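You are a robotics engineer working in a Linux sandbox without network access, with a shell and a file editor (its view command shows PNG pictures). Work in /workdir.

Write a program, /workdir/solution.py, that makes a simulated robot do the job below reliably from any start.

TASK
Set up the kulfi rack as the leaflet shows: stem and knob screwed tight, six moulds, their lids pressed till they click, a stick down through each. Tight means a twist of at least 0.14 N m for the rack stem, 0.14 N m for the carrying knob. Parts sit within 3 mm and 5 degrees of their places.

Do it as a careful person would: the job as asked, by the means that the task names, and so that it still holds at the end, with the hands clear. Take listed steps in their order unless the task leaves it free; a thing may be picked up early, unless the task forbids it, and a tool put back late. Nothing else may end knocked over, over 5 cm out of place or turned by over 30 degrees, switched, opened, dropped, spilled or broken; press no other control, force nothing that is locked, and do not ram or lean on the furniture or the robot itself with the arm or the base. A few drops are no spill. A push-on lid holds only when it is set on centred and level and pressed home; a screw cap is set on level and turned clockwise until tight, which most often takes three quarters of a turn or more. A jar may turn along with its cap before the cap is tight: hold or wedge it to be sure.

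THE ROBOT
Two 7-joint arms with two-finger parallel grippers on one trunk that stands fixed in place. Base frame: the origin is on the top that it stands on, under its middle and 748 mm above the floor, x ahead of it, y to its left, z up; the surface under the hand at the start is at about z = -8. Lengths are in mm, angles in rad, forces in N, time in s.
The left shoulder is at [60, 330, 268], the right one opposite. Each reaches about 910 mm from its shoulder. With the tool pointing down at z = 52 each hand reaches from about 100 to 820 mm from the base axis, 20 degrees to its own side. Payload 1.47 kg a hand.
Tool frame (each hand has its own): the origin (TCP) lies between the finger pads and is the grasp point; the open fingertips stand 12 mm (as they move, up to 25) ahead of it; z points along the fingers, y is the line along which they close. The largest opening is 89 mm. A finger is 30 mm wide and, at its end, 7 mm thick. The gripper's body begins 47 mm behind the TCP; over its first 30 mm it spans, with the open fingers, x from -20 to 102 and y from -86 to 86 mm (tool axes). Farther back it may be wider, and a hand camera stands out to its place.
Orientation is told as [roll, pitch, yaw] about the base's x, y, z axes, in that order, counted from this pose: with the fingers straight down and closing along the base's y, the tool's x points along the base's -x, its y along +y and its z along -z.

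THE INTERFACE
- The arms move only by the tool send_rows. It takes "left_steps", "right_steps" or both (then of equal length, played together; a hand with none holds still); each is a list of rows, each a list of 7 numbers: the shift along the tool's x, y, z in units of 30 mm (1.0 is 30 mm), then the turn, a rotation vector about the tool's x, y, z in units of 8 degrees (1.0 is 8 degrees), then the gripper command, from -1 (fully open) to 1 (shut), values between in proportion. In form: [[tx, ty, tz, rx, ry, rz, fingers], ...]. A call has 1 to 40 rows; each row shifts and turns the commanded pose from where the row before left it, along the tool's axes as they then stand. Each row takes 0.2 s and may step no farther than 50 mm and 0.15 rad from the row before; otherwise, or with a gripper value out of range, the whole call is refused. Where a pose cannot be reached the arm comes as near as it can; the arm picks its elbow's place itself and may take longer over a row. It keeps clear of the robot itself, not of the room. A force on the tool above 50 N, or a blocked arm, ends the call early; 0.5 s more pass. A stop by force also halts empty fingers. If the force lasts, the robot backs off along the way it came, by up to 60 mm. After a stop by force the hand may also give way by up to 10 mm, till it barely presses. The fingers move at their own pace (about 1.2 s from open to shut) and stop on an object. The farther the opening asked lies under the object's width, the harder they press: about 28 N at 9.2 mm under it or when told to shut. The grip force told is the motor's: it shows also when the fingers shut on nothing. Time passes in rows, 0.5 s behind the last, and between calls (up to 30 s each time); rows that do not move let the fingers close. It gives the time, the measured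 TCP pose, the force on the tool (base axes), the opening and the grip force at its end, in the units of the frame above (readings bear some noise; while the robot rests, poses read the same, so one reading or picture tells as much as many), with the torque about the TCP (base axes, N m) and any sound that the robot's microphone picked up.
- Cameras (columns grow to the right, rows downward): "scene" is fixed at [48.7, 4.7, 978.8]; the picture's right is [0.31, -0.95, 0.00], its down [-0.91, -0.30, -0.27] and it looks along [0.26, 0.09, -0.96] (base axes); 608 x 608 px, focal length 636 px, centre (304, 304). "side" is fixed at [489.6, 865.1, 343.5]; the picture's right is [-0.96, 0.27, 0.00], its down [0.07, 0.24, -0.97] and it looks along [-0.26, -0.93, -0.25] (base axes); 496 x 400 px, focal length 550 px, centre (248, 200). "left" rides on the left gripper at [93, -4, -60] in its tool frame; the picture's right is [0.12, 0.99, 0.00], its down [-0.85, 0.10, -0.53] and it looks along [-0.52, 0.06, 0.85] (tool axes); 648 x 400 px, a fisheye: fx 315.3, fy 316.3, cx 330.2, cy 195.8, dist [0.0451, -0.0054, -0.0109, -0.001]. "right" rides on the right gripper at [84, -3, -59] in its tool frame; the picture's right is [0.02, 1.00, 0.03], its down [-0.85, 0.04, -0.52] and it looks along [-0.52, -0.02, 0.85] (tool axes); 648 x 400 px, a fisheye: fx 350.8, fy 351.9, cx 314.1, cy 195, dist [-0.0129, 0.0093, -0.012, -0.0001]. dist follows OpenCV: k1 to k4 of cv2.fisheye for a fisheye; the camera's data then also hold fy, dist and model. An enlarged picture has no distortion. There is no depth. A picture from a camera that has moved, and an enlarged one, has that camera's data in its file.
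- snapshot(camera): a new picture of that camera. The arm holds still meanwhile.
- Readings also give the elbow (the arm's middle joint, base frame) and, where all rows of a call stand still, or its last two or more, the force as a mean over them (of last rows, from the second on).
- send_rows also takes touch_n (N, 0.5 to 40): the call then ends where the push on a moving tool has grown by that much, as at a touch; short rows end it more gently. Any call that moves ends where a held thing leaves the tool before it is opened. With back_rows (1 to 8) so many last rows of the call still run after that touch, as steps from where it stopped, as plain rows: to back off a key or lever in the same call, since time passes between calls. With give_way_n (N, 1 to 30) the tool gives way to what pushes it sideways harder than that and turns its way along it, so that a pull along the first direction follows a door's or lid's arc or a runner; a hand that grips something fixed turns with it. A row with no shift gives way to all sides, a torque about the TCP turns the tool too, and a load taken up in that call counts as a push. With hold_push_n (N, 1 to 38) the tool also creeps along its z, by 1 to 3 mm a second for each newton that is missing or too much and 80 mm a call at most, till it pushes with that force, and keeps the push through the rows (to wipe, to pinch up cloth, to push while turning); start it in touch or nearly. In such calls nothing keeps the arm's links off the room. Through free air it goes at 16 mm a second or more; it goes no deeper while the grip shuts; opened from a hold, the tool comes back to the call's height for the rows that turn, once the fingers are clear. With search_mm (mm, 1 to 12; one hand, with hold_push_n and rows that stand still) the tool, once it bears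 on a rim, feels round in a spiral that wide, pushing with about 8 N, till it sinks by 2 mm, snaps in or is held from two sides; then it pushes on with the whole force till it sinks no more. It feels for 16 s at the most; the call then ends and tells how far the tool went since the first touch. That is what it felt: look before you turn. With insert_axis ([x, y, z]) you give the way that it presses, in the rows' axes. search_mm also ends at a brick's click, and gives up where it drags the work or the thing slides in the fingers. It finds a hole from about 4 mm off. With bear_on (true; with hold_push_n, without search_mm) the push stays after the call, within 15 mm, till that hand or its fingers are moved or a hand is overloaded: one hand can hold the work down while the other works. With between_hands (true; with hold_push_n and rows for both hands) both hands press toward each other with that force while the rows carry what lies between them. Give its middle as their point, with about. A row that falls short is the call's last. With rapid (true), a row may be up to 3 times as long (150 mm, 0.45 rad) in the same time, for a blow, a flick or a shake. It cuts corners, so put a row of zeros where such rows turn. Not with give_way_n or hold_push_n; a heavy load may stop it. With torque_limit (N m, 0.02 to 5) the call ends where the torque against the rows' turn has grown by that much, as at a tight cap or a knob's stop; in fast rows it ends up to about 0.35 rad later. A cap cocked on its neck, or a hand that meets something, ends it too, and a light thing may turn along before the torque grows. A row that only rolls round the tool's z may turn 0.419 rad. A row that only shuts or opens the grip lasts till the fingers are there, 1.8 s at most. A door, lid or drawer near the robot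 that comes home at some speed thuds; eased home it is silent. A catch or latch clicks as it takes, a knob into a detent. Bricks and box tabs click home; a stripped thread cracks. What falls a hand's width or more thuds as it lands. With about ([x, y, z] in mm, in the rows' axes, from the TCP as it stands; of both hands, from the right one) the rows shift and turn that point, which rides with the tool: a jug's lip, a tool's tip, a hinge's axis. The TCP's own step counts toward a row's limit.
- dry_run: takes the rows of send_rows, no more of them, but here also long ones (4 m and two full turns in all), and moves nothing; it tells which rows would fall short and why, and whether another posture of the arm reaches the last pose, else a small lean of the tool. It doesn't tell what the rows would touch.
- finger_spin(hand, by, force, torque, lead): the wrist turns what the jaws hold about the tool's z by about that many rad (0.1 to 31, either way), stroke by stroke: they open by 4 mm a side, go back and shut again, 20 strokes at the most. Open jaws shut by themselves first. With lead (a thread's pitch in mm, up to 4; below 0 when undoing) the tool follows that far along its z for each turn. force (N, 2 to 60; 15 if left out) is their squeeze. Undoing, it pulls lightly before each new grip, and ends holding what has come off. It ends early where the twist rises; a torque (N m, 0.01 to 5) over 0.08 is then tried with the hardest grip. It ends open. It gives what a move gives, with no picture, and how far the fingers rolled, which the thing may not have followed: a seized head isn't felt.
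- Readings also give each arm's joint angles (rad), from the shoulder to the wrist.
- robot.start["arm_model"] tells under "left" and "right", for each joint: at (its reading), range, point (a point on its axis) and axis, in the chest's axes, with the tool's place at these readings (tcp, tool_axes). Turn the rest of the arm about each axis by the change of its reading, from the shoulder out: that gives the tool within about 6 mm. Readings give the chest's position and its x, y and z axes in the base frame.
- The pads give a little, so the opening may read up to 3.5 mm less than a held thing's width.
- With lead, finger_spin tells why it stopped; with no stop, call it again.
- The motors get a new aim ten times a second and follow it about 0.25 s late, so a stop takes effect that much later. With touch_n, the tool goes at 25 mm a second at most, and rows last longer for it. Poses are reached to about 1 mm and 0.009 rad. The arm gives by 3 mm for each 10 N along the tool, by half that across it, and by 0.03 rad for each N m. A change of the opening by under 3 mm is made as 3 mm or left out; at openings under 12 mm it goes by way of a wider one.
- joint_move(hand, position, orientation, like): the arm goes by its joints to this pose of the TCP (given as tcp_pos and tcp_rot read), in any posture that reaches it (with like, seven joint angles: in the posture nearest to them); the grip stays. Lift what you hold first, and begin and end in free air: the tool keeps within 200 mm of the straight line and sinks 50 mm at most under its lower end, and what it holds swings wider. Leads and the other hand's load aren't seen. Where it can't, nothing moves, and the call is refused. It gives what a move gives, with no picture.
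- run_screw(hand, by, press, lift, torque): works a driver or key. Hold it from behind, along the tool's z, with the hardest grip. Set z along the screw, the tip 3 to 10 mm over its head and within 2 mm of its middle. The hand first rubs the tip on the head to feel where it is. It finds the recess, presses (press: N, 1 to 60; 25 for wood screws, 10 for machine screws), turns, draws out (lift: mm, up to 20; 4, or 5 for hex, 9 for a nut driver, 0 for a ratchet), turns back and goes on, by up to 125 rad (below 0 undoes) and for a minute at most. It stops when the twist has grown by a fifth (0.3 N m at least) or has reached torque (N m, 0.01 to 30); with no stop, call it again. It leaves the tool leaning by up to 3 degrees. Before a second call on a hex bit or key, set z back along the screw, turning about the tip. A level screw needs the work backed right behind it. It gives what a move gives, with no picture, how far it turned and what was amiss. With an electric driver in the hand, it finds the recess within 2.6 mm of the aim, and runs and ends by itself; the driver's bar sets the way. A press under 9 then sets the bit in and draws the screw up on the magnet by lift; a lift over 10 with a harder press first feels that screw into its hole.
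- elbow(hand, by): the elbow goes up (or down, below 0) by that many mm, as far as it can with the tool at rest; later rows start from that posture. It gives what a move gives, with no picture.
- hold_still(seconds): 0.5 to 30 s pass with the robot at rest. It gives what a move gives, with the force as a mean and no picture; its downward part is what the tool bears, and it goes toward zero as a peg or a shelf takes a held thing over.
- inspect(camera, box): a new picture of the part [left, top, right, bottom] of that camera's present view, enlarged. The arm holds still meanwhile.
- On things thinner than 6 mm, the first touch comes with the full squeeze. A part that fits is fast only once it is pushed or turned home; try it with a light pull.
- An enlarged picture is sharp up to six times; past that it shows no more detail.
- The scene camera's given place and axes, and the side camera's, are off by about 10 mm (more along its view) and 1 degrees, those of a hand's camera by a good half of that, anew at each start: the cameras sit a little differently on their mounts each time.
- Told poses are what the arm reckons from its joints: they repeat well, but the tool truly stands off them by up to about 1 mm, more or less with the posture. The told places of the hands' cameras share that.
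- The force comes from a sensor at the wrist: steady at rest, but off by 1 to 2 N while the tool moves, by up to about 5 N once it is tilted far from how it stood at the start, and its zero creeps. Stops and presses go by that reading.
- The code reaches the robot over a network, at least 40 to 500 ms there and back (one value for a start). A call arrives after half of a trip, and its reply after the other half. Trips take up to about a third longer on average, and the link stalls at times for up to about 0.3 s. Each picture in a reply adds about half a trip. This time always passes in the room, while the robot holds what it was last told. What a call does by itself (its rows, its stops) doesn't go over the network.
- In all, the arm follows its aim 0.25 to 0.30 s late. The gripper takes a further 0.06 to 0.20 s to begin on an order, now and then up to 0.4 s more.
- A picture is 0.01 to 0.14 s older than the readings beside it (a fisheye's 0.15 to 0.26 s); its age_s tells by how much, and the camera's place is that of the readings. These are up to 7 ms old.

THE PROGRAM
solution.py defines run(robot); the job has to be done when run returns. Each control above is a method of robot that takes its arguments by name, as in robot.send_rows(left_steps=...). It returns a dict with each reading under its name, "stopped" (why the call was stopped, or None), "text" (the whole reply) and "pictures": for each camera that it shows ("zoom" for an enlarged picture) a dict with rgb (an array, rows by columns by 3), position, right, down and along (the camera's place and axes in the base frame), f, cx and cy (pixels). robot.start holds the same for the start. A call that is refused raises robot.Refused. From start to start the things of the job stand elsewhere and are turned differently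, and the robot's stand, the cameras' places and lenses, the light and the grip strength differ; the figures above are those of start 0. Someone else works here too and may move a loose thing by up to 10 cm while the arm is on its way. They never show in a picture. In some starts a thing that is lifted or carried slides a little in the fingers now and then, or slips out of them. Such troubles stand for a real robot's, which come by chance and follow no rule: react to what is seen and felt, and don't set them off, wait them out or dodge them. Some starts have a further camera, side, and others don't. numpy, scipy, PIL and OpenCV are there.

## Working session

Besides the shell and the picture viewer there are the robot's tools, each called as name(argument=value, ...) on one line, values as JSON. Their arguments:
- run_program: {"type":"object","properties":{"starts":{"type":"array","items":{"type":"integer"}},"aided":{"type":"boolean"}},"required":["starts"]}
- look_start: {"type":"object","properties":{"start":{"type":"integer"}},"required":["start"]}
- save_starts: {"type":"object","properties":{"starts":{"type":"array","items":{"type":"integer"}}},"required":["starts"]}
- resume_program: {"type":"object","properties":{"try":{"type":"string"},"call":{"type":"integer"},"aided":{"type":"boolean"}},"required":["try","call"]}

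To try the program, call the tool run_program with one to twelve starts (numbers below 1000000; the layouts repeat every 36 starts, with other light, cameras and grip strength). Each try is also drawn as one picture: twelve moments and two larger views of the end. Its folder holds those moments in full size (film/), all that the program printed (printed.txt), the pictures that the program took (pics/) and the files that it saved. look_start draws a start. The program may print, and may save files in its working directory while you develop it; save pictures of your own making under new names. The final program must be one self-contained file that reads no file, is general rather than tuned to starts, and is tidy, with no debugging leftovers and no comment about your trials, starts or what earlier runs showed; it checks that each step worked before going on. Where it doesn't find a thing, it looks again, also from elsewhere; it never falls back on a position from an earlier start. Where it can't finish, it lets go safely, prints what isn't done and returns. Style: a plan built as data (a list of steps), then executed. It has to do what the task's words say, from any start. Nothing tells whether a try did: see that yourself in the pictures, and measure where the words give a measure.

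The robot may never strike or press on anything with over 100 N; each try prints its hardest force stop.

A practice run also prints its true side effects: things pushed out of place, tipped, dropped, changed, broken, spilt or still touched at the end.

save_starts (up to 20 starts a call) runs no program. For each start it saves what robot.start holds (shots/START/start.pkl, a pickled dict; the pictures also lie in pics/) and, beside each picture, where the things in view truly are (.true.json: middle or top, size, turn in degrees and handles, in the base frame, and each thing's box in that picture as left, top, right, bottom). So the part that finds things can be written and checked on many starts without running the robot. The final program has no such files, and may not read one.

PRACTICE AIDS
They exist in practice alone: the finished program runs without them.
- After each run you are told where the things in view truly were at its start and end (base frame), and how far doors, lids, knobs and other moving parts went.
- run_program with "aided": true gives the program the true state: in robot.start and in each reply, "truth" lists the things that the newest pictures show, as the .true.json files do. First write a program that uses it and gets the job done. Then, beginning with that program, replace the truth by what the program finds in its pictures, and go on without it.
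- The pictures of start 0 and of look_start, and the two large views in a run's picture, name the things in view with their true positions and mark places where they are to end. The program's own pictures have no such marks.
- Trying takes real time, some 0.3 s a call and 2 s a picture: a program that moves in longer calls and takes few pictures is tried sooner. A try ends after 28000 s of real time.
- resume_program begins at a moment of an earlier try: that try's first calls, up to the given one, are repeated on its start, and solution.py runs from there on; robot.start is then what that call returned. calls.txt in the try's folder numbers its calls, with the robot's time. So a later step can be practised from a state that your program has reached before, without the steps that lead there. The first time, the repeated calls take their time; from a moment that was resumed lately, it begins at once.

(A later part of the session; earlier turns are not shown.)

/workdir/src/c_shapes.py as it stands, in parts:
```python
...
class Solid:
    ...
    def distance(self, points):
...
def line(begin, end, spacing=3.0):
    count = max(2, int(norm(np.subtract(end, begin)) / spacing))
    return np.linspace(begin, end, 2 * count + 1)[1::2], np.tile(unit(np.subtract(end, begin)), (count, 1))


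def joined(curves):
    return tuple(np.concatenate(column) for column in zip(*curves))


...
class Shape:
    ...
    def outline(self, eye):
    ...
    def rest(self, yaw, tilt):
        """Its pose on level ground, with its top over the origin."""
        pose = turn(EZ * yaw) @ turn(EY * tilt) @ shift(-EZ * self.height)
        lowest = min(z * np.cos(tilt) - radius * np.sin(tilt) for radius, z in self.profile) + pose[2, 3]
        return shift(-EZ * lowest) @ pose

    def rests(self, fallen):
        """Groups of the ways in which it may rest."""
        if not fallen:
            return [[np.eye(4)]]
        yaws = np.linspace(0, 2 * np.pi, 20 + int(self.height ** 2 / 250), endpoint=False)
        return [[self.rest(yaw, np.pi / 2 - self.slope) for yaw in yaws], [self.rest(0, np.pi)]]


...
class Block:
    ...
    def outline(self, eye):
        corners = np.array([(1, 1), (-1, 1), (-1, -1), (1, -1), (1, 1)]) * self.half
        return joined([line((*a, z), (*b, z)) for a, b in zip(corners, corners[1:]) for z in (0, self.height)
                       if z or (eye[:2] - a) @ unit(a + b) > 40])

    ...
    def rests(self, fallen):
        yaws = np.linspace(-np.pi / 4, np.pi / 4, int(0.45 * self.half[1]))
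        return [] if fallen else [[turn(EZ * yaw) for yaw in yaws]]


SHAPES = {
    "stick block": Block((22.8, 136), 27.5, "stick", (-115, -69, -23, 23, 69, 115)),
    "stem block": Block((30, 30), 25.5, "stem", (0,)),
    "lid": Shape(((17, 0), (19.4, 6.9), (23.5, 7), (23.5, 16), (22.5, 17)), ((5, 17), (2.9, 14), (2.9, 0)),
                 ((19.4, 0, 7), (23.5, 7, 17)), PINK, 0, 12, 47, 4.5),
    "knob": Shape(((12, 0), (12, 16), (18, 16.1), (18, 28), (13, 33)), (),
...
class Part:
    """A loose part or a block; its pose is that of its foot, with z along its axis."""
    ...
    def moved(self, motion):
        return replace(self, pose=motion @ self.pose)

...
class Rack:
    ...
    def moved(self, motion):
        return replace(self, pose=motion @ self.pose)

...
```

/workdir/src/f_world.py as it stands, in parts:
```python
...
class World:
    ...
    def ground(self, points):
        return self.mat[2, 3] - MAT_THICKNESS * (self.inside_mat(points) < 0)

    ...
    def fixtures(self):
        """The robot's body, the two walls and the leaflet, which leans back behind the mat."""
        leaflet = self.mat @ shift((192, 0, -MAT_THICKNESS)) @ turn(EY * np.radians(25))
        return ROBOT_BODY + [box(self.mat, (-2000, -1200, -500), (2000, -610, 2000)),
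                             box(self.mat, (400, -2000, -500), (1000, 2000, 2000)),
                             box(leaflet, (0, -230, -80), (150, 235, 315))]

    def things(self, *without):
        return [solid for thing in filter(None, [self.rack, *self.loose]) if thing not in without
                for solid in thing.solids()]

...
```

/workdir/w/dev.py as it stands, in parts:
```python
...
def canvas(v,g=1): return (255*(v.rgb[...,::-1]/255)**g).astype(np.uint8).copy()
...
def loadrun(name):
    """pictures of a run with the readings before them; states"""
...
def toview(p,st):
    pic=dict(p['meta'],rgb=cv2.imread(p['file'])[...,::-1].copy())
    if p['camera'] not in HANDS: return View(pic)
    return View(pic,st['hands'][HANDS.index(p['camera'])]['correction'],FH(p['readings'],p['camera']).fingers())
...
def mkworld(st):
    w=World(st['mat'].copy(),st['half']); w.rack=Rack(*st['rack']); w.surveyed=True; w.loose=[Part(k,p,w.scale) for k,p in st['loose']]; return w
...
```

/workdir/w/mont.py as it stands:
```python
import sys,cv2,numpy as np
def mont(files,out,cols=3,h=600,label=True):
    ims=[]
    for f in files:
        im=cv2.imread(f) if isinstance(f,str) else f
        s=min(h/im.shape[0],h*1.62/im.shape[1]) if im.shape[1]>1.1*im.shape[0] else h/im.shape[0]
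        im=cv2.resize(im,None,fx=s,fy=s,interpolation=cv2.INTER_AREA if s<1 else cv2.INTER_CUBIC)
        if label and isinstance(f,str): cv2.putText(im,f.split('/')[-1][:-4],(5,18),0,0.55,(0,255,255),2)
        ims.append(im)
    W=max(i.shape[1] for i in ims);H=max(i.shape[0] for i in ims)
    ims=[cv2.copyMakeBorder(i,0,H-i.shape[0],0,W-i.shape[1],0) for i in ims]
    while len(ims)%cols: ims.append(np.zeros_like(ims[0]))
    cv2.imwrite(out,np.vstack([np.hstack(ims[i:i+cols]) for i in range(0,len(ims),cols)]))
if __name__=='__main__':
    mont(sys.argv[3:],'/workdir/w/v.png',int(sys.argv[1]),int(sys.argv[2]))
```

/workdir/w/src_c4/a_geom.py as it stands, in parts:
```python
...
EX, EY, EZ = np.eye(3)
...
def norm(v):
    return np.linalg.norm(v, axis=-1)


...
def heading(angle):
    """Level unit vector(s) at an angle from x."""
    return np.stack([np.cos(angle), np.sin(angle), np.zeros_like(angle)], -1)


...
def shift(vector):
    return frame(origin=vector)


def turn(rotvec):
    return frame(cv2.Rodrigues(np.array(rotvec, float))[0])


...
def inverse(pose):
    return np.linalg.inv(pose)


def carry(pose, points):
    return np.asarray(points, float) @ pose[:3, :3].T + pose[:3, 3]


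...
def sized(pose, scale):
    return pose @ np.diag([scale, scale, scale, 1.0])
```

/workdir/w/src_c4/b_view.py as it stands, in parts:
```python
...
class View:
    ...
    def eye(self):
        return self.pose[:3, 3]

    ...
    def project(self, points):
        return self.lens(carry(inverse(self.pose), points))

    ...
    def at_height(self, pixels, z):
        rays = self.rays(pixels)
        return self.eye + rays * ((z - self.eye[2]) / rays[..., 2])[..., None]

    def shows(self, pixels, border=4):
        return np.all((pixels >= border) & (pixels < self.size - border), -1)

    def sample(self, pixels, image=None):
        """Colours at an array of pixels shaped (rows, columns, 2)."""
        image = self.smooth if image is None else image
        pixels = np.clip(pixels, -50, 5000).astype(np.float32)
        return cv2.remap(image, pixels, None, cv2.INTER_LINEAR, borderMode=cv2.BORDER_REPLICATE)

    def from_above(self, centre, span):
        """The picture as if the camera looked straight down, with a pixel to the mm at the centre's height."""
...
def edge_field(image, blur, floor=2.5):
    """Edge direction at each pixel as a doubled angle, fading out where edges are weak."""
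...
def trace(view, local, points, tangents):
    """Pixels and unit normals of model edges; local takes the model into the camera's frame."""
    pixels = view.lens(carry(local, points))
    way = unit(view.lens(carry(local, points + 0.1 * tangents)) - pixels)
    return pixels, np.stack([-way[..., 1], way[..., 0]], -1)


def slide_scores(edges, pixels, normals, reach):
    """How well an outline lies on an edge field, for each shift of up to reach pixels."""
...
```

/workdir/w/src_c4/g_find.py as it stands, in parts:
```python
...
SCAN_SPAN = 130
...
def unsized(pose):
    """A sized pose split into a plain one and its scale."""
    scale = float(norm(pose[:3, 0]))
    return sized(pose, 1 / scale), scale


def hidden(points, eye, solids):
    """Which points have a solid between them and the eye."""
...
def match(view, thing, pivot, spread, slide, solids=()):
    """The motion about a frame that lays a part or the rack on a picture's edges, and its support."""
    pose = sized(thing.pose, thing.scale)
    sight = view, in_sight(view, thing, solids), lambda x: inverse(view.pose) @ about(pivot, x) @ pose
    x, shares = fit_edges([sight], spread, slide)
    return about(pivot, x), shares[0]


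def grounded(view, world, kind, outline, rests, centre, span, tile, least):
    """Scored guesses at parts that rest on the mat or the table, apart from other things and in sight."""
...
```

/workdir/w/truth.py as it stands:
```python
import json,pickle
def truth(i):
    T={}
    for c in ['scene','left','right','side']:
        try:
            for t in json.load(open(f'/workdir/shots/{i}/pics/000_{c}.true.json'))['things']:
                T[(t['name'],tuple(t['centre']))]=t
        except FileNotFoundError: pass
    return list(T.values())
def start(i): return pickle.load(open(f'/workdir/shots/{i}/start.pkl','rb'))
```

```bash
cd /workdir/w && cat > t15.py <<'E'
from dev import *
ims=[]; D=[]
for run in ['016_start7','016_start18','016_start26']+['%s_start%d'%(r,i) for i in (4,7,18,26,30) for r in ('017','019')]:
    try: P,S,L=loadrun(run)
    except Exception as e: print(run,e); continue
    st=[s for s in S if s['rack']]
    if not st: continue
    st=([s for s in st if s['tag'] in('find the parts','surveyed')] or st)[-1]
    C={}
    for p in P:
        if p['call']<=st['call']+5:
            for t in p['truth'] or []:
                if t['name']=='kulfi mould' and t['tilt']>50: C[tuple(np.round(np.array(t['centre'])/10))]=t
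    print(run,st['tag'],[{k:v for k,v in t.items() if k in('centre','tilt','yaw','size')} for t in C.values()])
print(t)
E
python t15.py
```

```text
016_start7 end [{'centre': [97.0, 64.0, 17.0], 'size': [43.0, 43.0, 77.0], 'yaw': 117.0, 'tilt': 85}]
016_start18 end [{'centre': [186.0, 220.0, 9.0], 'size': [44.0, 44.0, 79.0], 'yaw': 88.0, 'tilt': 85}]
016_start26 end [{'centre': [220.0, 359.0, 9.0], 'size': [42.0, 42.0, 75.0], 'yaw': -92.0, 'tilt': 85}, {'centre': [211.0, 299.0, 10.0], 'size': [42.0, 42.0, 75.0], 'yaw': -101.0, 'tilt': 85}]
017_start4 surveyed [{'centre': [545.0, 304.0, 15.0], 'size': [48.0, 48.0, 86.0], 'yaw': 92.0, 'tilt': 85}]
019_start4 find the parts [{'centre': [545.0, 304.0, 15.0], 'size': [48.0, 48.0, 86.0], 'yaw': 92.0, 'tilt': 85}]
017_start7 surveyed [{'centre': [97.0, 64.0, 17.0], 'size': [43.0, 43.0, 77.0], 'yaw': 117.0, 'tilt': 85}]
019_start7 find the parts [{'centre': [97.0, 64.0, 17.0], 'size': [43.0, 43.0, 77.0], 'yaw': 117.0, 'tilt': 85}]
017_start18 surveyed [{'centre': [186.0, 220.0, 9.0], 'size': [44.0, 44.0, 79.0], 'yaw': 88.0, 'tilt': 85}]
019_start18 find the parts [{'centre': [186.0, 220.0, 9.0], 'size': [44.0, 44.0, 79.0], 'yaw': 88.0, 'tilt': 85}]
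017_start26 surveyed [{'centre': [220.0, 359.0, 9.0], 'size': [42.0, 42.0, 75.0], 'yaw': -92.0, 'tilt': 85}, {'centre': [211.0, 299.0, 10.0], 'size': [42.0, 42.0, 75.0], 'yaw': -101.0, 'tilt': 85}]
019_start26 find the parts [{'centre': [220.0, 359.0, 9.0], 'size': [42.0, 42.0, 75.0], 'yaw': -92.0, 'tilt': 85}, {'centre': [211.0, 299.0, 10.0], 'size': [42.0, 42.0, 75.0], 'yaw': -101.0, 'tilt': 85}]
017_start30 surveyed [{'centre': [222.0, 254.0, 10.0], 'size': [44.0, 44.0, 78.0], 'yaw': -49.0, 'tilt': 85}]
019_start30 find the parts [{'centre': [222.0, 254.0, 10.0], 'size': [44.0, 44.0, 78.0], 'yaw': -49.0, 'tilt': 85}]
{'name': 'mould lid', 'centre': [195.0, -176.0, 7.0], 'size': [46.0, 46.0, 17.0], 'yaw': 65.0, 'tilt': 0, 'foot_top_z': [-1.0, 15.0]}
```

```bash
cd /workdir/w && cat > lying.py <<'E'
from dev import *
LY={4:[(545,304,15)],7:[(97,64,17)],18:[(186,220,9)],26:[(220,359,9),(211,299,10)],30:[(222,254,10)]}
def views(run):
    P,S,L=loadrun(run); st=[s for s in S if s['tag'] in('find the parts','surveyed')][0]
    c0=[s for s in S if s['rack']][1]['call'] if run[:3]=='019' else 0
    return st,[(p,toview(p,st)) for p in P if p['camera']!='scene' and p['call']<=st['call']+1]
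E
cat > t15.py <<'E'
from lying import *
ims=[]
for i in LY:
  for r in ('017','019'):
    st,V=views('%s_start%d'%(r,i)); c=np.mean(LY[i],0); got=[]
    for p,v in V:
        if p['zoom']: continue
        px=v.project(c)
        if v.shows(px,40) and not hidden(c[None],v.eye,v.fingers)[0]: got.append((norm((v.eye-c)[:2])/(v.eye-c)[2],p,v,px))
    got.sort(key=lambda g:g[0])
    for d,p,v,px in (got*3)[:3]:
        im=canvas(v.from_above(c,90)); im=cv2.resize(im,(270,270),interpolation=cv2.INTER_CUBIC); cv2.putText(im,'%d %d s%.1f'%(i,p['call'],d),(5,20),0,0.6,(0,0,255),2); ims.append(im)
mont(ims,'v.png',6,270)
E
python t15.py
```

```text
(no output)
```

View /workdir/w/v.png

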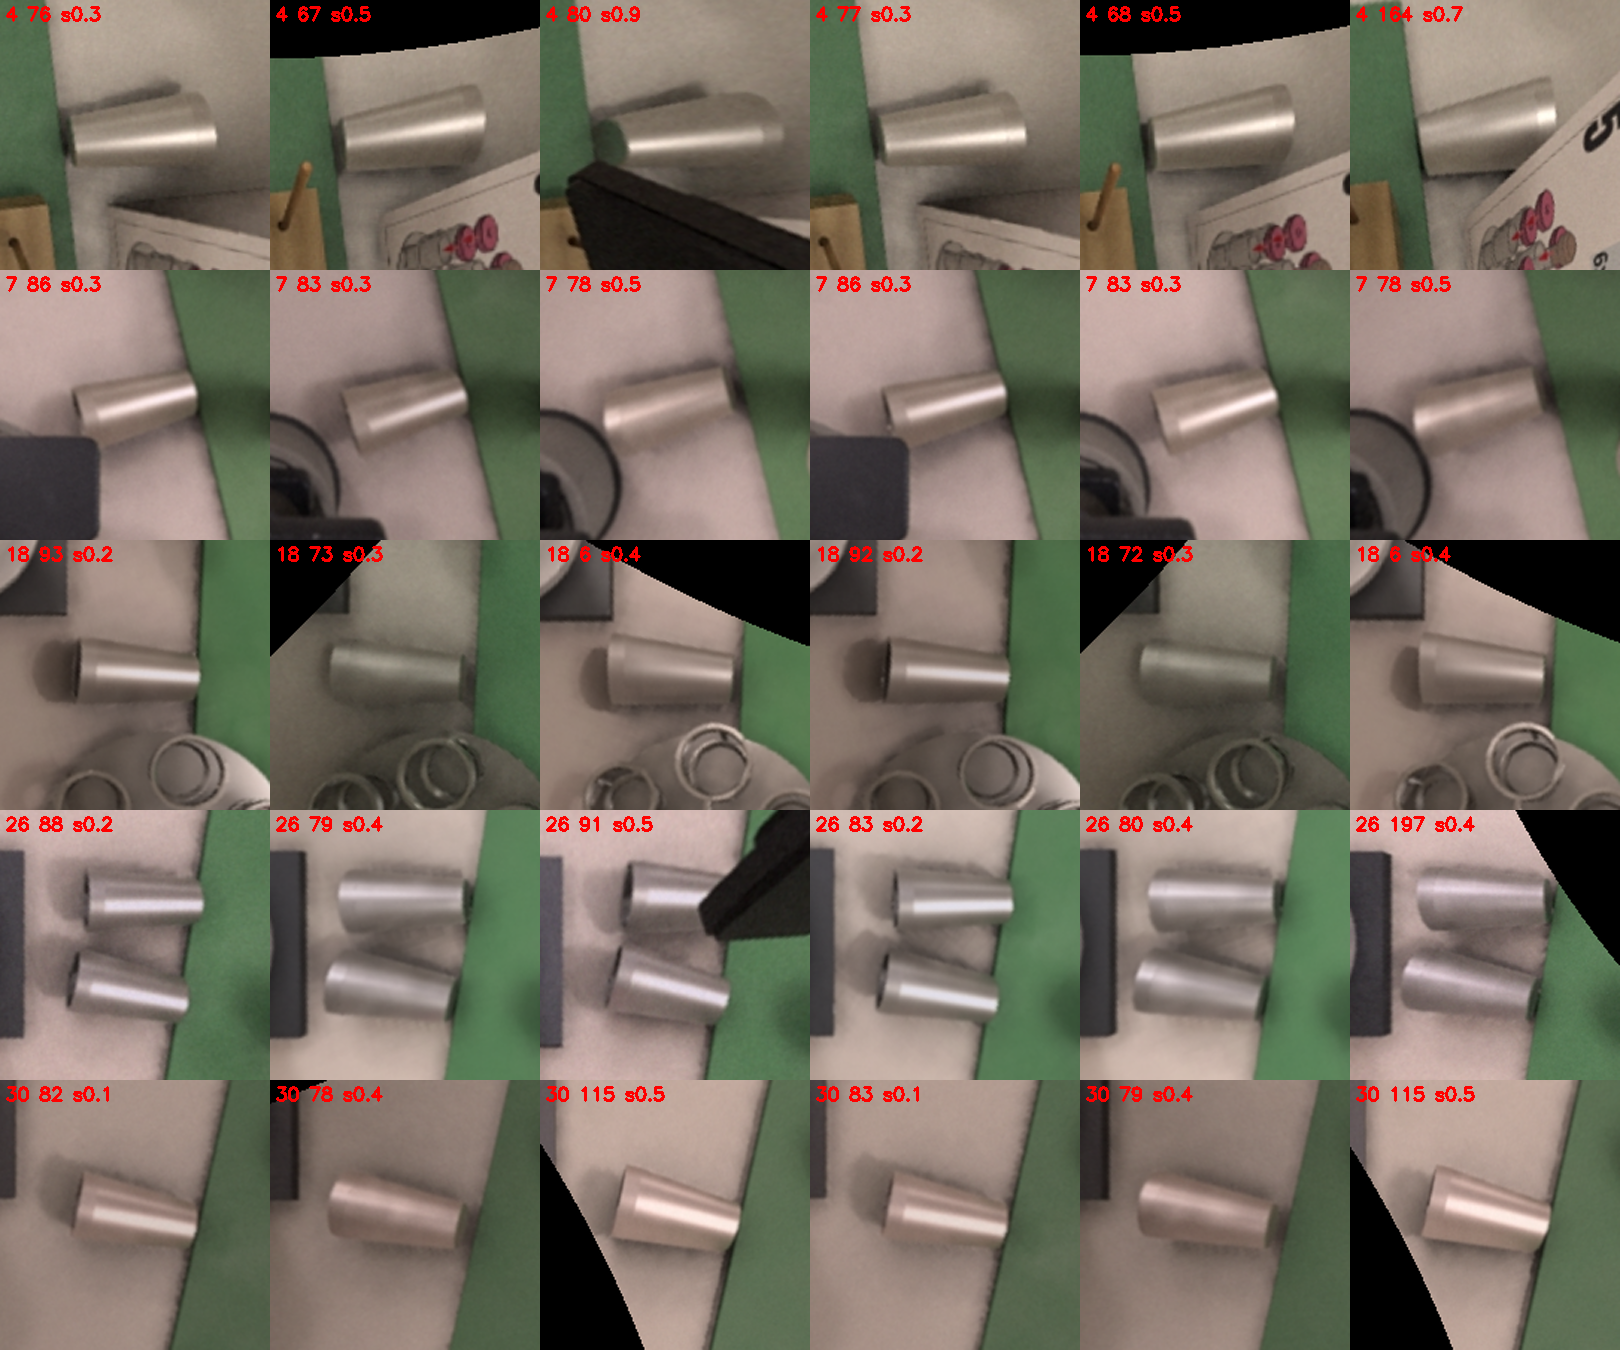

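```bash
cd /workdir/w && cat > t16.py <<'E'
from lying import *
import time
sh=SHAPES['mould']
def ribs(eye):
    a=np.arctan2(eye[1],eye[0]); (r0,z0),(r1,z1)=sh.profile[:2]
    return joined([sh.outline(eye)]+[line(r0*heading(a+d)+z0*EZ,r1*heading(a+d)+z1*EZ,6) for d in (-0.7,-0.35,0,0.35,0.7)])
for i in map(int,sys.argv[1:]):
    st,V=views('019_start%d'%i); w=mkworld(st); w.loose=[q for q in w.loose if q.tilt<1]
    V=[(p,v) for p,v in V if not p['zoom'] and p['call']>45][:12]
    for p,v in V:
        c=v.at_height(v.centre,20); d=min(norm(c-x) for x in LY[i]); out='%d call %d d %.0f'%(i,p['call'],d)
        for ol in (sh.outline,ribs):
            t=time.time(); out+=' |'
            for sc,part,solids in itertools.islice(grounded(v,w,'mould',ol,sh.rests(True)[0],c,SCAN_SPAN*1.3,90,0.2),4):
                m,share=match(v,part,shift(part.middle),(6,6,3,.02,.02,.2),0,solids); e=min(norm(part.moved(m).middle-x) for x in LY[i])
                on=min(s.distance(part.middle) for s in w.things())<15
                out+=' %s%.2f/%.2f'%('*%.0f:'%e if e<15 else 'o' if on else '',sc,share)
        print(out,'%.1fs'%(time.time()-t),flush=True)
E
export OMP_NUM_THREADS=1; (python t16.py 4 7 18 > a.txt &  python t16.py 26 30 > b.txt; wait); cat a.txt b.txt
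```

```text
4 call 48 d 536 | 0.32/0.09 0.32/0.05 0.31/0.07 0.29/0.08 | 0.25/0.09 0.23/0.09 0.23/0.04 0.23/0.06 4.3s
4 call 52 d 597 | 0.21/0.16 0.21/0.06 o0.21/0.17 0.20/0.09 | 3.8s
4 call 57 d 687 | 0.35/0.10 0.31/0.05 0.29/0.27 0.29/0.03 | 0.28/0.10 0.24/0.27 0.21/0.05 4.3s
4 call 61 d 562 | o0.29/0.17 0.29/0.06 o0.27/0.05 0.26/0.20 | o0.24/0.10 0.23/0.13 0.21/0.16 o0.20/0.08 2.9s
4 call 64 d 447 | o0.25/0.13 o0.20/0.23 | o0.21/0.13 3.5s
4 call 68 d 200 | 0.28/0.38 0.24/0.08 0.23/0.07 o0.23/0.19 | *8:0.30/0.26 *5:0.27/0.16 *12:0.24/0.15 3.2s
4 call 73 d 329 | 0.30/0.16 0.23/0.14 0.23/0.14 0.22/0.10 | 3.3s
4 call 77 d 117 | 0.37/0.10 *10:0.36/0.22 0.34/0.10 0.33/0.03 | *14:0.36/0.21 *14:0.32/0.18 0.29/0.10 *8:0.28/0.35 4.4s
4 call 80 d 287 | 0.33/0.08 o0.27/0.33 0.25/0.09 0.24/0.14 | 0.26/0.06 2.9s
4 call 86 d 447 | 0.40/0.11 o0.29/0.27 o0.28/0.22 o0.28/0.17 | 0.34/0.11 0.30/0.10 0.22/0.06 o0.21/0.17 4.6s
4 call 90 d 475 | 0.36/0.03 0.31/0.14 0.30/0.03 0.27/0.24 | 0.28/0.04 0.24/0.14 0.22/0.03 0.21/0.08 3.6s
4 call 94 d 446 | 0.41/0.17 o0.31/0.17 0.29/0.20 o0.29/0.06 | 0.35/0.16 0.28/0.06 o0.21/0.17 o0.20/0.11 4.6s
7 call 49 d 483 | 0.29/0.06 0.24/0.12 o0.22/0.10 o0.20/0.19 | 0.23/0.06 4.1s
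7 call 56 d 462 | o0.32/0.26 0.31/0.11 0.29/0.05 o0.27/0.21 | 0.29/0.11 0.24/0.18 0.24/0.18 0.22/0.06 3.8s
7 call 59 d 281 | 0.36/0.04 0.33/0.04 0.32/0.03 0.32/0.05 | 0.29/0.04 0.25/0.03 0.25/0.05 0.24/0.15 4.1s
7 call 62 d 316 | 0.23/0.11 0.23/0.06 0.22/0.07 0.21/0.04 | o0.21/0.11 0.21/0.11 0.20/0.14 3.8s
7 call 65 d 330 | 0.38/0.05 0.29/0.09 0.28/0.09 o0.26/0.18 | 0.28/0.05 0.23/0.06 0.21/0.16 3.0s
7 call 70 d 177 | o0.29/0.29 0.28/0.10 o0.28/0.11 0.27/0.12 | *6:0.27/0.18 0.23/0.07 0.22/0.05 0.22/0.07 3.1s
7 call 74 d 323 | o0.40/0.20 0.38/0.07 o0.38/0.07 0.28/0.06 | o0.31/0.11 0.30/0.07 o0.29/0.07 0.22/0.03 3.6s
7 call 78 d 164 | 0.43/0.17 0.35/0.09 0.34/0.27 *12:0.34/0.31 | *12:0.38/0.13 0.33/0.17 0.28/0.08 *15:0.28/0.12 4.3s
7 call 83 d 80 | 0.39/0.10 0.38/0.15 *8:0.38/0.21 *10:0.38/0.37 | *11:0.36/0.37 *2:0.36/0.65 *11:0.35/0.18 0.32/0.31 4.3s
7 call 86 d 102 | 0.39/0.21 0.32/0.08 0.30/0.08 0.28/0.27 | 0.28/0.21 0.27/0.29 0.27/0.31 *1:0.27/0.38 3.3s
7 call 93 d 81 | *5:0.40/0.15 0.37/0.08 0.34/0.12 *2:0.32/0.46 | *2:0.38/0.48 *2:0.33/0.49 0.30/0.08 0.26/0.14 4.5s
18 call 47 d 498 | o0.24/0.07 0.23/0.09 o0.21/0.21 0.21/0.08 | 3.7s
18 call 52 d 414 | 0.23/0.09 0.22/0.11 0.22/0.08 o0.21/0.11 | 3.4s
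18 call 56 d 392 | 0.32/0.05 0.30/0.04 0.29/0.08 0.26/0.07 | 0.26/0.10 0.25/0.08 0.24/0.03 0.22/0.10 4.7s
18 call 61 d 213 | 0.27/0.06 0.24/0.07 0.24/0.03 0.23/0.14 | 0.21/0.13 0.21/0.06 3.6s
18 call 64 d 252 | 0.24/0.12 0.21/0.11 | 4.0s
18 call 67 d 310 | 0.27/0.05 o0.23/0.07 0.22/0.04 0.20/0.06 | 0.20/0.07 4.5s
18 call 72 d 142 | 0.35/0.49 0.33/0.05 0.31/0.09 0.29/0.03 | 0.26/0.06 0.24/0.05 0.24/0.20 0.23/0.22 4.1s
18 call 75 d 343 | 0.33/0.09 0.29/0.07 0.29/0.07 0.27/0.05 | 0.25/0.09 0.23/0.07 3.0s
18 call 79 d 203 | *8:0.24/0.16 o0.24/0.13 0.24/0.12 o0.24/0.25 | *8:0.27/0.16 0.25/0.14 *15:0.22/0.24 3.8s
18 call 89 d 150 | *14:0.38/0.30 *10:0.36/0.27 0.33/0.14 0.33/0.08 | *14:0.36/0.30 *10:0.34/0.27 *11:0.31/0.35 *8:0.30/0.37 4.4s
18 call 92 d 41 | 0.34/0.06 0.34/0.08 0.33/0.06 0.32/0.17 | 0.29/0.08 *4:0.28/0.25 0.27/0.25 *1:0.27/0.37 2.9s
18 call 95 d 151 | *15:0.36/0.27 0.33/0.24 *14:0.33/0.30 o0.32/0.26 | *15:0.32/0.27 0.29/0.24 *7:0.26/0.25 *15:0.26/0.32 3.0s
26 call 49 d 496 | 0.35/0.05 o0.34/0.26 0.30/0.07 o0.29/0.24 | 0.27/0.06 0.22/0.06 0.20/0.15 o0.20/0.10 3.7s
26 call 55 d 478 | 0.33/0.25 0.28/0.08 0.27/0.05 0.27/0.08 | 0.24/0.25 0.24/0.08 0.22/0.04 0.20/0.12 3.9s
26 call 58 d 299 | 0.37/0.05 0.29/0.06 o0.26/0.13 o0.26/0.05 | 0.28/0.05 0.24/0.09 0.21/0.14 o0.21/0.16 3.8s
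26 call 62 d 326 | 0.27/0.07 0.26/0.04 0.24/0.03 o0.24/0.09 | 0.21/0.10 3.9s
26 call 66 d 326 | 0.35/0.04 0.30/0.09 0.28/0.02 0.27/0.06 | 0.26/0.04 0.24/0.09 0.23/0.17 0.21/0.06 4.0s
26 call 71 d 181 | *8:0.35/0.31 0.32/0.03 *9:0.31/0.13 0.30/0.06 | *7:0.32/0.17 *10:0.32/0.14 0.26/0.34 0.25/0.06 2.8s
26 call 76 d 306 | 0.34/0.12 0.27/0.09 0.26/0.23 0.26/0.04 | 0.28/0.13 3.6s
26 call 80 d 137 | 0.39/0.12 0.35/0.08 0.34/0.12 0.32/0.05 | *13:0.32/0.16 *9:0.28/0.12 0.28/0.09 *9:0.28/0.18 4.1s
26 call 83 d 26 | 0.42/0.18 *11:0.39/0.27 0.38/0.21 0.35/0.10 | *11:0.34/0.27 *7:0.33/0.30 0.32/0.16 *7:0.31/0.30 4.2s
26 call 87 d 121 | 0.34/0.18 *14:0.33/0.39 *14:0.33/0.25 *2:0.33/0.36 | *2:0.33/0.36 *14:0.32/0.27 *14:0.32/0.29 *14:0.31/0.29 4.1s
26 call 92 d 27 | *1:0.38/0.23 *12:0.38/0.26 *5:0.36/0.13 *12:0.35/0.19 | *1:0.36/0.23 *5:0.35/0.13 0.30/0.25 *12:0.30/0.26 4.0s
26 call 96 d 120 | 0.34/0.32 o0.34/0.30 o0.31/0.33 *9:0.31/0.18 | *6:0.33/0.37 *6:0.32/0.19 *8:0.30/0.17 0.29/0.23 4.4s
30 call 49 d 565 | 0.41/0.20 0.25/0.07 o0.20/0.15 o0.20/0.14 | 0.34/0.20 4.0s
30 call 54 d 544 | 0.39/0.13 0.34/0.06 o0.28/0.15 o0.25/0.13 | 0.34/0.13 o0.22/0.15 4.4s
30 call 59 d 363 | 0.41/0.25 o0.34/0.13 0.32/0.18 0.27/0.06 | 0.33/0.18 o0.25/0.13 0.21/0.05 4.1s
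30 call 64 d 394 | o0.25/0.27 o0.24/0.17 0.24/0.05 0.23/0.14 | 0.22/0.12 o0.21/0.26 o0.21/0.12 4.0s
30 call 67 d 370 | o0.33/0.13 0.29/0.03 o0.27/0.20 0.26/0.07 | 0.22/0.03 0.21/0.07 o0.20/0.20 2.7s
30 call 72 d 240 | 0.26/0.06 o0.23/0.14 o0.23/0.13 0.23/0.08 | 0.22/0.08 0.21/0.08 3.3s
30 call 75 d 323 | 0.35/0.07 0.33/0.04 0.32/0.04 0.31/0.04 | 0.27/0.08 0.25/0.04 0.24/0.04 0.20/0.06 4.3s
30 call 79 d 154 | 0.39/0.03 0.37/0.03 0.32/0.07 0.30/0.07 | 0.28/0.03 0.27/0.03 0.25/0.11 *11:0.24/0.25 4.2s
30 call 83 d 12 | *12:0.37/0.32 0.36/0.07 0.34/0.08 0.31/0.04 | *10:0.35/0.36 *8:0.33/0.35 *7:0.32/0.44 *12:0.30/0.44 3.3s
30 call 86 d 184 | *15:0.43/0.40 0.32/0.08 *14:0.31/0.25 *5:0.27/0.37 | *15:0.38/0.36 *2:0.34/0.38 *15:0.33/0.24 *5:0.29/0.38 4.1s
30 call 91 d 13 | *5:0.32/0.16 *9:0.32/0.17 0.30/0.32 *9:0.24/0.14 | *1:0.30/0.24 *9:0.28/0.16 0.25/0.17 0.25/0.32 4.5s
30 call 95 d 183 | o0.37/0.33 0.33/0.03 0.31/0.06 0.30/0.14 | o0.30/0.33 *7:0.29/0.27 0.26/0.13 0.25/0.03 4.5s
```

```bash
cd /workdir/w && cat > t17.py <<'E'
from lying import *
import time
sh=SHAPES['mould']
def ribs(eye):
    a=np.arctan2(eye[1],eye[0]); (r0,z0),(r1,z1)=sh.profile[:2]
    return joined([sh.outline(eye)]+[line(r0*heading(a+d)+z0*EZ,r1*heading(a+d)+z1*EZ,6) for d in (-0.7,-0.35,0,0.35,0.7)])
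def crisp(image,floor,blur=0.8):
    gx = cv2.Sobel(image, cv2.CV_32F, 1, 0, scale=1 / 8); gy = cv2.Sobel(image, cv2.CV_32F, 0, 1, scale=1 / 8)
    xx, yy, xy = (gx * gx).mean(2), (gy * gy).mean(2), (gx * gy).mean(2); e=xx+yy
    m=np.sqrt(e); ridge=cv2.morphologyEx(m,cv2.MORPH_TOPHAT,np.ones((5,5)))
    return cv2.GaussianBlur(np.dstack([xx - yy, 2 * xy])/(e[...,None]+1e-6)*(ridge**2/(cv2.dilate(ridge**2,np.ones((3,3)))+floor**2))[...,None],(0,0),blur)
F=[lambda f:edge_field(f.smooth,1.0),lambda f:edge_field(f.smooth,0.7,1.2),lambda f:crisp(f.smooth,0.8),lambda f:(lambda e:e-cv2.GaussianBlur(e,(0,0),4))(edge_field(f.smooth,0.7,1.5))]
def pooled(views,w,c):
    yaws=np.arange(72)*2*np.pi/72; tot=0; z=w.ground(c)
    rests=[sized(shift((*c[:2],z)),w.scale)@turn(EZ*y)@shift(40*EX)@sh.rest(0,np.pi/2-sh.slope) for y in yaws]
    for v in views:
        flat=v.from_above(np.array([*c[:2],z+22]),90); E=[f(flat) for f in F]
        T=[trace(flat,inverse(flat.pose)@p,*sh.outline(carry(inverse(p),v.eye))) for p in rests]
        tot=tot+np.array([[slide_scores(e,*t,20) for t in T] for e in E])/len(views)
    out=[]
    for S in tot:
        k,r,cc=np.unravel_index(S.argmax(),S.shape); flip=S[(np.arange(-8,9)+k+36)%72].max()
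        out.append((S.max(),flip,Part('mould',*unsized(shift((cc-20,20-r,0))@rests[k])),k*5))
    return out
for i in map(int,sys.argv[1:]):
    st,V=views('019_start%d'%i); w=mkworld(st); w.loose=[q for q in w.loose if q.tilt<1]
    V=[v for p,v in V if not p['zoom'] and p['call']>45][:12]; solids=w.fixtures()+w.things()
    C=[np.array(x,float)+(6,-5,0) for x in LY[i]]; G=[]
    for v in V: G+=list(itertools.islice(grounded(v,w,'mould',ribs,sh.rests(True)[0],v.at_height(v.centre,20),SCAN_SPAN*1.3,90,0.2),3))
    for sc,part,_ in sorted(G,key=lambda g:-g[0]):
        if len(C)<9 and all(norm(part.middle-c)>40 for c in C): C.append(part.middle)
    for c in C:
        vs=sorted([v for v in V if v.shows(v.project(c),40) and not hidden(c[None]+10*EZ,v.eye,v.fingers+solids)[0]],key=lambda v:norm(v.eye-c))[:5]
        if not vs: continue
        print(i,c.round(),len(vs),' | '.join('%.2f flip %.2f e%3.0f yaw %3d'%(s,f,min(norm(p.middle-x) for x in LY[i]),y) for s,f,p,y in pooled(vs,w,c)),flush=True)
E
export OMP_NUM_THREADS=1; (python t17.py 4 7 18 > a.txt &  python t17.py 26 30 > b.txt; wait); cat a.txt b.txt
```

```text
4 [551. 299.  15.] 5 0.28 flip 0.12 e  0 yaw   5 | 0.33 flip 0.15 e  0 yaw   5 | 0.24 flip 0.11 e  0 yaw   5 | 0.16 flip 0.05 e  0 yaw   5
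4 [  9. 279.  15.] 3 0.16 flip 0.12 e536 yaw 180 | 0.19 flip 0.13 e536 yaw 180 | 0.10 flip 0.08 e535 yaw 180 | 0.06 flip 0.05 e546 yaw  85
4 [129. 303.  15.] 5 0.14 flip 0.09 e420 yaw 265 | 0.18 flip 0.12 e420 yaw 265 | 0.11 flip 0.09 e420 yaw 265 | 0.06 flip 0.05 e420 yaw 265
4 [512. 370.  15.] 4 0.19 flip 0.13 e 76 yaw 280 | 0.22 flip 0.15 e 76 yaw 280 | 0.15 flip 0.12 e 76 yaw 280 | 0.10 flip 0.08 e 76 yaw 280
4 [106. -21.  15.] 5 0.14 flip 0.08 e518 yaw   5 | 0.19 flip 0.10 e518 yaw   5 | 0.05 flip 0.04 e539 yaw 180 | 0.04 flip 0.03 e542 yaw  75
4 [ 119. -305.   15.] 4 0.19 flip 0.19 e740 yaw  95 | 0.23 flip 0.22 e738 yaw  90 | 0.13 flip 0.12 e739 yaw 265 | 0.07 flip 0.06 e739 yaw 265
4 [189. 325.  23.] 5 0.07 flip 0.07 e377 yaw 110 | 0.09 flip 0.07 e338 yaw  85 | 0.06 flip 0.04 e367 yaw 100 | 0.04 flip 0.03 e349 yaw 100
4 [ 529. -299.   23.] 2 0.20 flip 0.18 e603 yaw  15 | 0.22 flip 0.21 e603 yaw  15 | 0.16 flip 0.14 e604 yaw 180 | 0.09 flip 0.08 e604 yaw 180
4 [105.  21.  15.] 5 0.13 flip 0.11 e496 yaw   0 | 0.16 flip 0.15 e496 yaw   0 | 0.08 flip 0.07 e520 yaw 210 | 0.05 flip 0.03 e519 yaw 105
7 [103.  59.  17.] 5 0.32 flip 0.20 e  2 yaw 195 | 0.38 flip 0.24 e  2 yaw 195 | 0.27 flip 0.15 e  2 yaw 195 | 0.18 flip 0.08 e  2 yaw 195
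7 [183. 305.  17.] 5 0.19 flip 0.15 e251 yaw 190 | 0.22 flip 0.16 e251 yaw 190 | 0.16 flip 0.13 e251 yaw 190 | 0.10 flip 0.08 e251 yaw 190
7 [391.  82.  25.] 2 0.22 flip 0.12 e296 yaw  15 | 0.27 flip 0.16 e285 yaw  15 | 0.19 flip 0.11 e296 yaw  15 | 0.13 flip 0.07 e310 yaw 355
7 [ 78. 124.  17.] 5 0.15 flip 0.10 e 46 yaw  15 | 0.18 flip 0.12 e 46 yaw  15 | 0.11 flip 0.06 e 46 yaw  15 | 0.06 flip 0.04 e 46 yaw  15
7 [ 177. -334.   17.] 5 0.12 flip 0.08 e421 yaw   0 | 0.15 flip 0.11 e428 yaw  10 | 0.07 flip 0.05 e391 yaw  40 | 0.05 flip 0.03 e391 yaw  40
7 [ 124. -312.   17.] 5 0.15 flip 0.11 e369 yaw  90 | 0.17 flip 0.12 e369 yaw  95 | 0.12 flip 0.09 e369 yaw  95 | 0.07 flip 0.06 e369 yaw  95
7 [400.  42.  25.] 4 0.17 flip 0.11 e298 yaw  15 | 0.20 flip 0.15 e288 yaw  15 | 0.13 flip 0.09 e298 yaw  15 | 0.08 flip 0.04 e299 yaw  10
7 [421. -62.  25.] 4 0.09 flip 0.07 e333 yaw  15 | 0.11 flip 0.09 e335 yaw  15 | 0.09 flip 0.07 e335 yaw  15 | 0.05 flip 0.04 e362 yaw 110
7 [111.   4.  17.] 5 0.19 flip 0.14 e 53 yaw  15 | 0.24 flip 0.18 e 53 yaw  15 | 0.11 flip 0.07 e 50 yaw 110 | 0.07 flip 0.05 e 50 yaw 110
18 [192. 215.   9.] 5 0.29 flip 0.19 e  1 yaw 175 | 0.35 flip 0.22 e  1 yaw 175 | 0.28 flip 0.15 e  1 yaw 175 | 0.18 flip 0.07 e  1 yaw 175
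18 [284. 412.  18.] 3 0.11 flip 0.08 e229 yaw 170 | 0.14 flip 0.11 e217 yaw 140 | 0.09 flip 0.07 e226 yaw 165 | 0.05 flip 0.04 e204 yaw 285
18 [210. 257.  10.] 5 0.17 flip 0.14 e 18 yaw 355 | 0.21 flip 0.20 e 18 yaw 355 | 0.11 flip 0.09 e 19 yaw 355 | 0.07 flip 0.05 e 18 yaw 355
18 [ 106. -274.   10.] 5 0.14 flip 0.09 e501 yaw 355 | 0.17 flip 0.11 e501 yaw 355 | 0.12 flip 0.10 e507 yaw   0 | 0.05 flip 0.05 e507 yaw 185
18 [531. 332.  18.] 5 0.08 flip 0.04 e362 yaw 355 | 0.10 flip 0.06 e362 yaw 355 | 0.08 flip 0.04 e362 yaw 355 | 0.05 flip 0.04 e373 yaw  95
18 [277. 284.  18.] 5 0.08 flip 0.04 e124 yaw 165 | 0.11 flip 0.06 e124 yaw 165 | 0.05 flip 0.04 e118 yaw  75 | 0.04 flip 0.03 e118 yaw  75
18 [ 179. -332.   10.] 3 0.08 flip 0.05 e572 yaw 190 | 0.09 flip 0.07 e556 yaw 245 | 0.06 flip 0.04 e572 yaw 190 | 0.04 flip 0.04 e560 yaw 355
18 [536. 440.  18.] 3 0.11 flip 0.08 e410 yaw 350 | 0.12 flip 0.10 e410 yaw 350 | 0.10 flip 0.08 e410 yaw 350 | 0.07 flip 0.06 e410 yaw 350
18 [197. -30.  10.] 5 0.10 flip 0.10 e250 yaw  90 | 0.12 flip 0.11 e246 yaw 175 | 0.08 flip 0.07 e250 yaw  90 | 0.05 flip 0.05 e250 yaw  90
26 [226. 354.   9.] 5 0.29 flip 0.22 e  2 yaw 180 | 0.34 flip 0.25 e  2 yaw 180 | 0.24 flip 0.12 e  2 yaw 180 | 0.16 flip 0.08 e  2 yaw 180
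26 [217. 294.  10.] 5 0.32 flip 0.19 e  1 yaw 170 | 0.37 flip 0.23 e  1 yaw 170 | 0.27 flip 0.13 e  1 yaw 170 | 0.19 flip 0.07 e  1 yaw 170
26 [180. 369.  11.] 5 0.15 flip 0.10 e 42 yaw 175 | 0.18 flip 0.12 e 42 yaw 175 | 0.12 flip 0.05 e 41 yaw 175 | 0.09 flip 0.05 e 42 yaw 175
26 [100.  -7.  11.] 5 0.07 flip 0.04 e332 yaw 180 | 0.10 flip 0.06 e329 yaw 185 | 0.06 flip 0.04 e344 yaw 180 | 0.04 flip 0.03 e344 yaw 180
26 [384. 141.  19.] 5 0.09 flip 0.07 e238 yaw 230 | 0.10 flip 0.09 e235 yaw 235 | 0.09 flip 0.06 e237 yaw 230 | 0.05 flip 0.04 e235 yaw 235
26 [ 220. -133.   19.] 5 0.10 flip 0.07 e425 yaw 155 | 0.12 flip 0.09 e424 yaw 155 | 0.06 flip 0.05 e418 yaw 265 | 0.04 flip 0.03 e447 yaw 265
26 [488. -11.  19.] 3 0.12 flip 0.08 e433 yaw  10 | 0.15 flip 0.11 e433 yaw  10 | 0.09 flip 0.07 e439 yaw  90 | 0.09 flip 0.05 e439 yaw  90
26 [172. 124.  11.] 5 0.13 flip 0.09 e157 yaw  75 | 0.15 flip 0.09 e156 yaw  90 | 0.09 flip 0.09 e156 yaw  90 | 0.05 flip 0.04 e179 yaw 350
26 [   9. -281.   11.] 5 0.17 flip 0.16 e638 yaw 270 | 0.20 flip 0.20 e638 yaw 270 | 0.10 flip 0.08 e637 yaw 275 | 0.07 flip 0.05 e637 yaw 275
30 [228. 249.  10.] 5 0.33 flip 0.20 e  1 yaw 170 | 0.39 flip 0.23 e  1 yaw 170 | 0.31 flip 0.16 e  1 yaw 170 | 0.20 flip 0.07 e  1 yaw 170
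30 [ 124. -304.   11.] 5 0.22 flip 0.15 e566 yaw  90 | 0.25 flip 0.18 e566 yaw  90 | 0.18 flip 0.15 e566 yaw  90 | 0.09 flip 0.08 e566 yaw  90
30 [101.  19.  11.] 5 0.11 flip 0.10 e256 yaw 350 | 0.14 flip 0.13 e257 yaw 350 | 0.07 flip 0.06 e256 yaw 350 | 0.05 flip 0.05 e244 yaw 345
30 [179.   1.  11.] 2 0.11 flip 0.10 e258 yaw  80 | 0.16 flip 0.12 e261 yaw  90 | 0.11 flip 0.08 e260 yaw 160 | 0.08 flip 0.05 e257 yaw 165
30 [219. 306.  11.] 5 0.15 flip 0.11 e 33 yaw 350 | 0.17 flip 0.07 e 66 yaw 260 | 0.11 flip 0.08 e 37 yaw 345 | 0.05 flip 0.05 e 37 yaw 345
30 [468.  24.  19.] 5 0.16 flip 0.07 e336 yaw 345 | 0.19 flip 0.08 e336 yaw 345 | 0.15 flip 0.07 e336 yaw 345 | 0.09 flip 0.05 e336 yaw 345
30 [496. 105.  19.] 5 0.13 flip 0.03 e306 yaw 345 | 0.13 flip 0.04 e306 yaw 345 | 0.11 flip 0.03 e306 yaw 345 | 0.07 flip 0.04 e306 yaw 345
30 [   7. -141.   11.] 4 0.15 flip 0.12 e450 yaw 350 | 0.21 flip 0.14 e450 yaw 350 | 0.10 flip 0.07 e455 yaw 350 | 0.06 flip 0.04 e450 yaw 350
```

```bash
cd /workdir/w && cat > held.py <<'E'
import sys,glob,re,numpy as np
for d in sorted(glob.glob('/workdir/runs/%s'%sys.argv[1]),key=lambda d:(d.split('/')[-1][:3],int(d.split('start')[-1]))):
    out=[]
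    for l in open(d+'/printed.txt'):
        m=re.search(r'held foot \[(.*)\] turn ([\d.]+) share ([-\d.]+)',l)
        if m: out.append('%.0f/%.0f'%(np.linalg.norm(np.array(m[1].split(),float)),float(m[2]))+('?' if float(m[3])<0.45 else ''))
    print(d.split('/')[-1],' '.join(out))
E
python held.py '01[89]*'
```

```text
018_start23 1/0 1/0 0/0
019_start0 1/1 0/0 1/0 0/0 0/0 2/0 1/0 1/0 1/0 1/0 1/0 2/0 0/0 1/0 2/1 1/1 1/0
019_start1 0/0 1/0 2/0 1/0 2/0 1/0 1/0 1/0 0/0 1/0 1/0 0/0 1/0
019_start2 2/0 1/0 1/0 1/0 1/0 0/0 2/1 1/0 1/0 1/0 1/0 0/0 1/0 1/1 1/0 1/1 1/0 2/0 0/0 1/0
019_start3 1/1 0/0 1/0 1/0 1/0 1/1 2/1 1/0 0/0 1/0 0/0 0/0 1/0 1/0 2/0 2/1
019_start4 1/0
019_start7 0/0 1/0 2/1 0/0 5/1 2/0 2/0
019_start11 1/1 1/0 0/0 1/1 1/1 0/0 1/0 2/0 0/0 1/0 1/0 1/0
019_start15 1/0
019_start18 0/0 0/0 1/0 1/0 1/0 3/0 1/0
019_start26 2/1 1/0 1/0 1/0 0/0 0/0
019_start30 1/0 1/0 1/0 1/1 0/0 1/0 1/0
019_start32 2/1 1/0 1/0 0/0 1/1 1/0 1/0 0/0 0/0 1/0 2/0 1/0 0/0 1/0 1/0 2/1
```

```bash
cd /workdir/w && cat > t18.py <<'E'
from lying import *
ims=[]
for i in (0,1,2,3,4,7,11,15,18,26,30,32):
    st,V=views('019_start%d'%i); mat=st['mat']
    leaf=mat@shift((192,0,-8))@turn(EY*np.radians(25)); row=[]
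    for y0 in (130,-130):
        ys=np.linspace(y0+130,y0-130,260); zs=np.linspace(340,-20,360)
        P=carry(leaf,ys[None,:,None]*EY+zs[:,None,None]*EZ); Q=P[::30,::30].reshape(-1,3)
        v=max([v for p,v in V if not p['zoom'] and p['call']>25][:20],key=lambda v:(v.shows(v.project(Q))&~hidden(Q,v.eye,v.fingers)).mean()-norm(v.eye-Q.mean(0))/3000)
        px=v.project(P); row.append((v.sample(px,v.rgb)*v.shows(px)[...,None])[...,::-1].astype(np.uint8))
    im=np.hstack(row).copy()
    for y in (-230,-200,0,200,235): cv2.line(im,(260-y,0),(260-y,360),(0,255,255),1)
    cv2.line(im,(0,340),(520,340),(0,255,255),1);cv2.line(im,(0,25),(520,25),(0,255,255),1)
    cv2.putText(im,'%d s%.2f %s'%(i,st['rack'][1],st['half'].round()),(5,18),0,0.6,(0,0,255),2); ims.append(im)
    if i in LY: print(i,carry(inverse(mat),LY[i]))
mont(ims,'v.png',3,330)
E
python t18.py
```

```text
4 [[221.29 257.2   12.96]]
7 [[-213.14  194.65   10.99]]
18 [[-214.36  116.57   10.22]]
26 [[-209.92  269.93    9.08]
 [-209.16  209.26   10.08]]
30 [[-221.4   270.59   10.85]]
```

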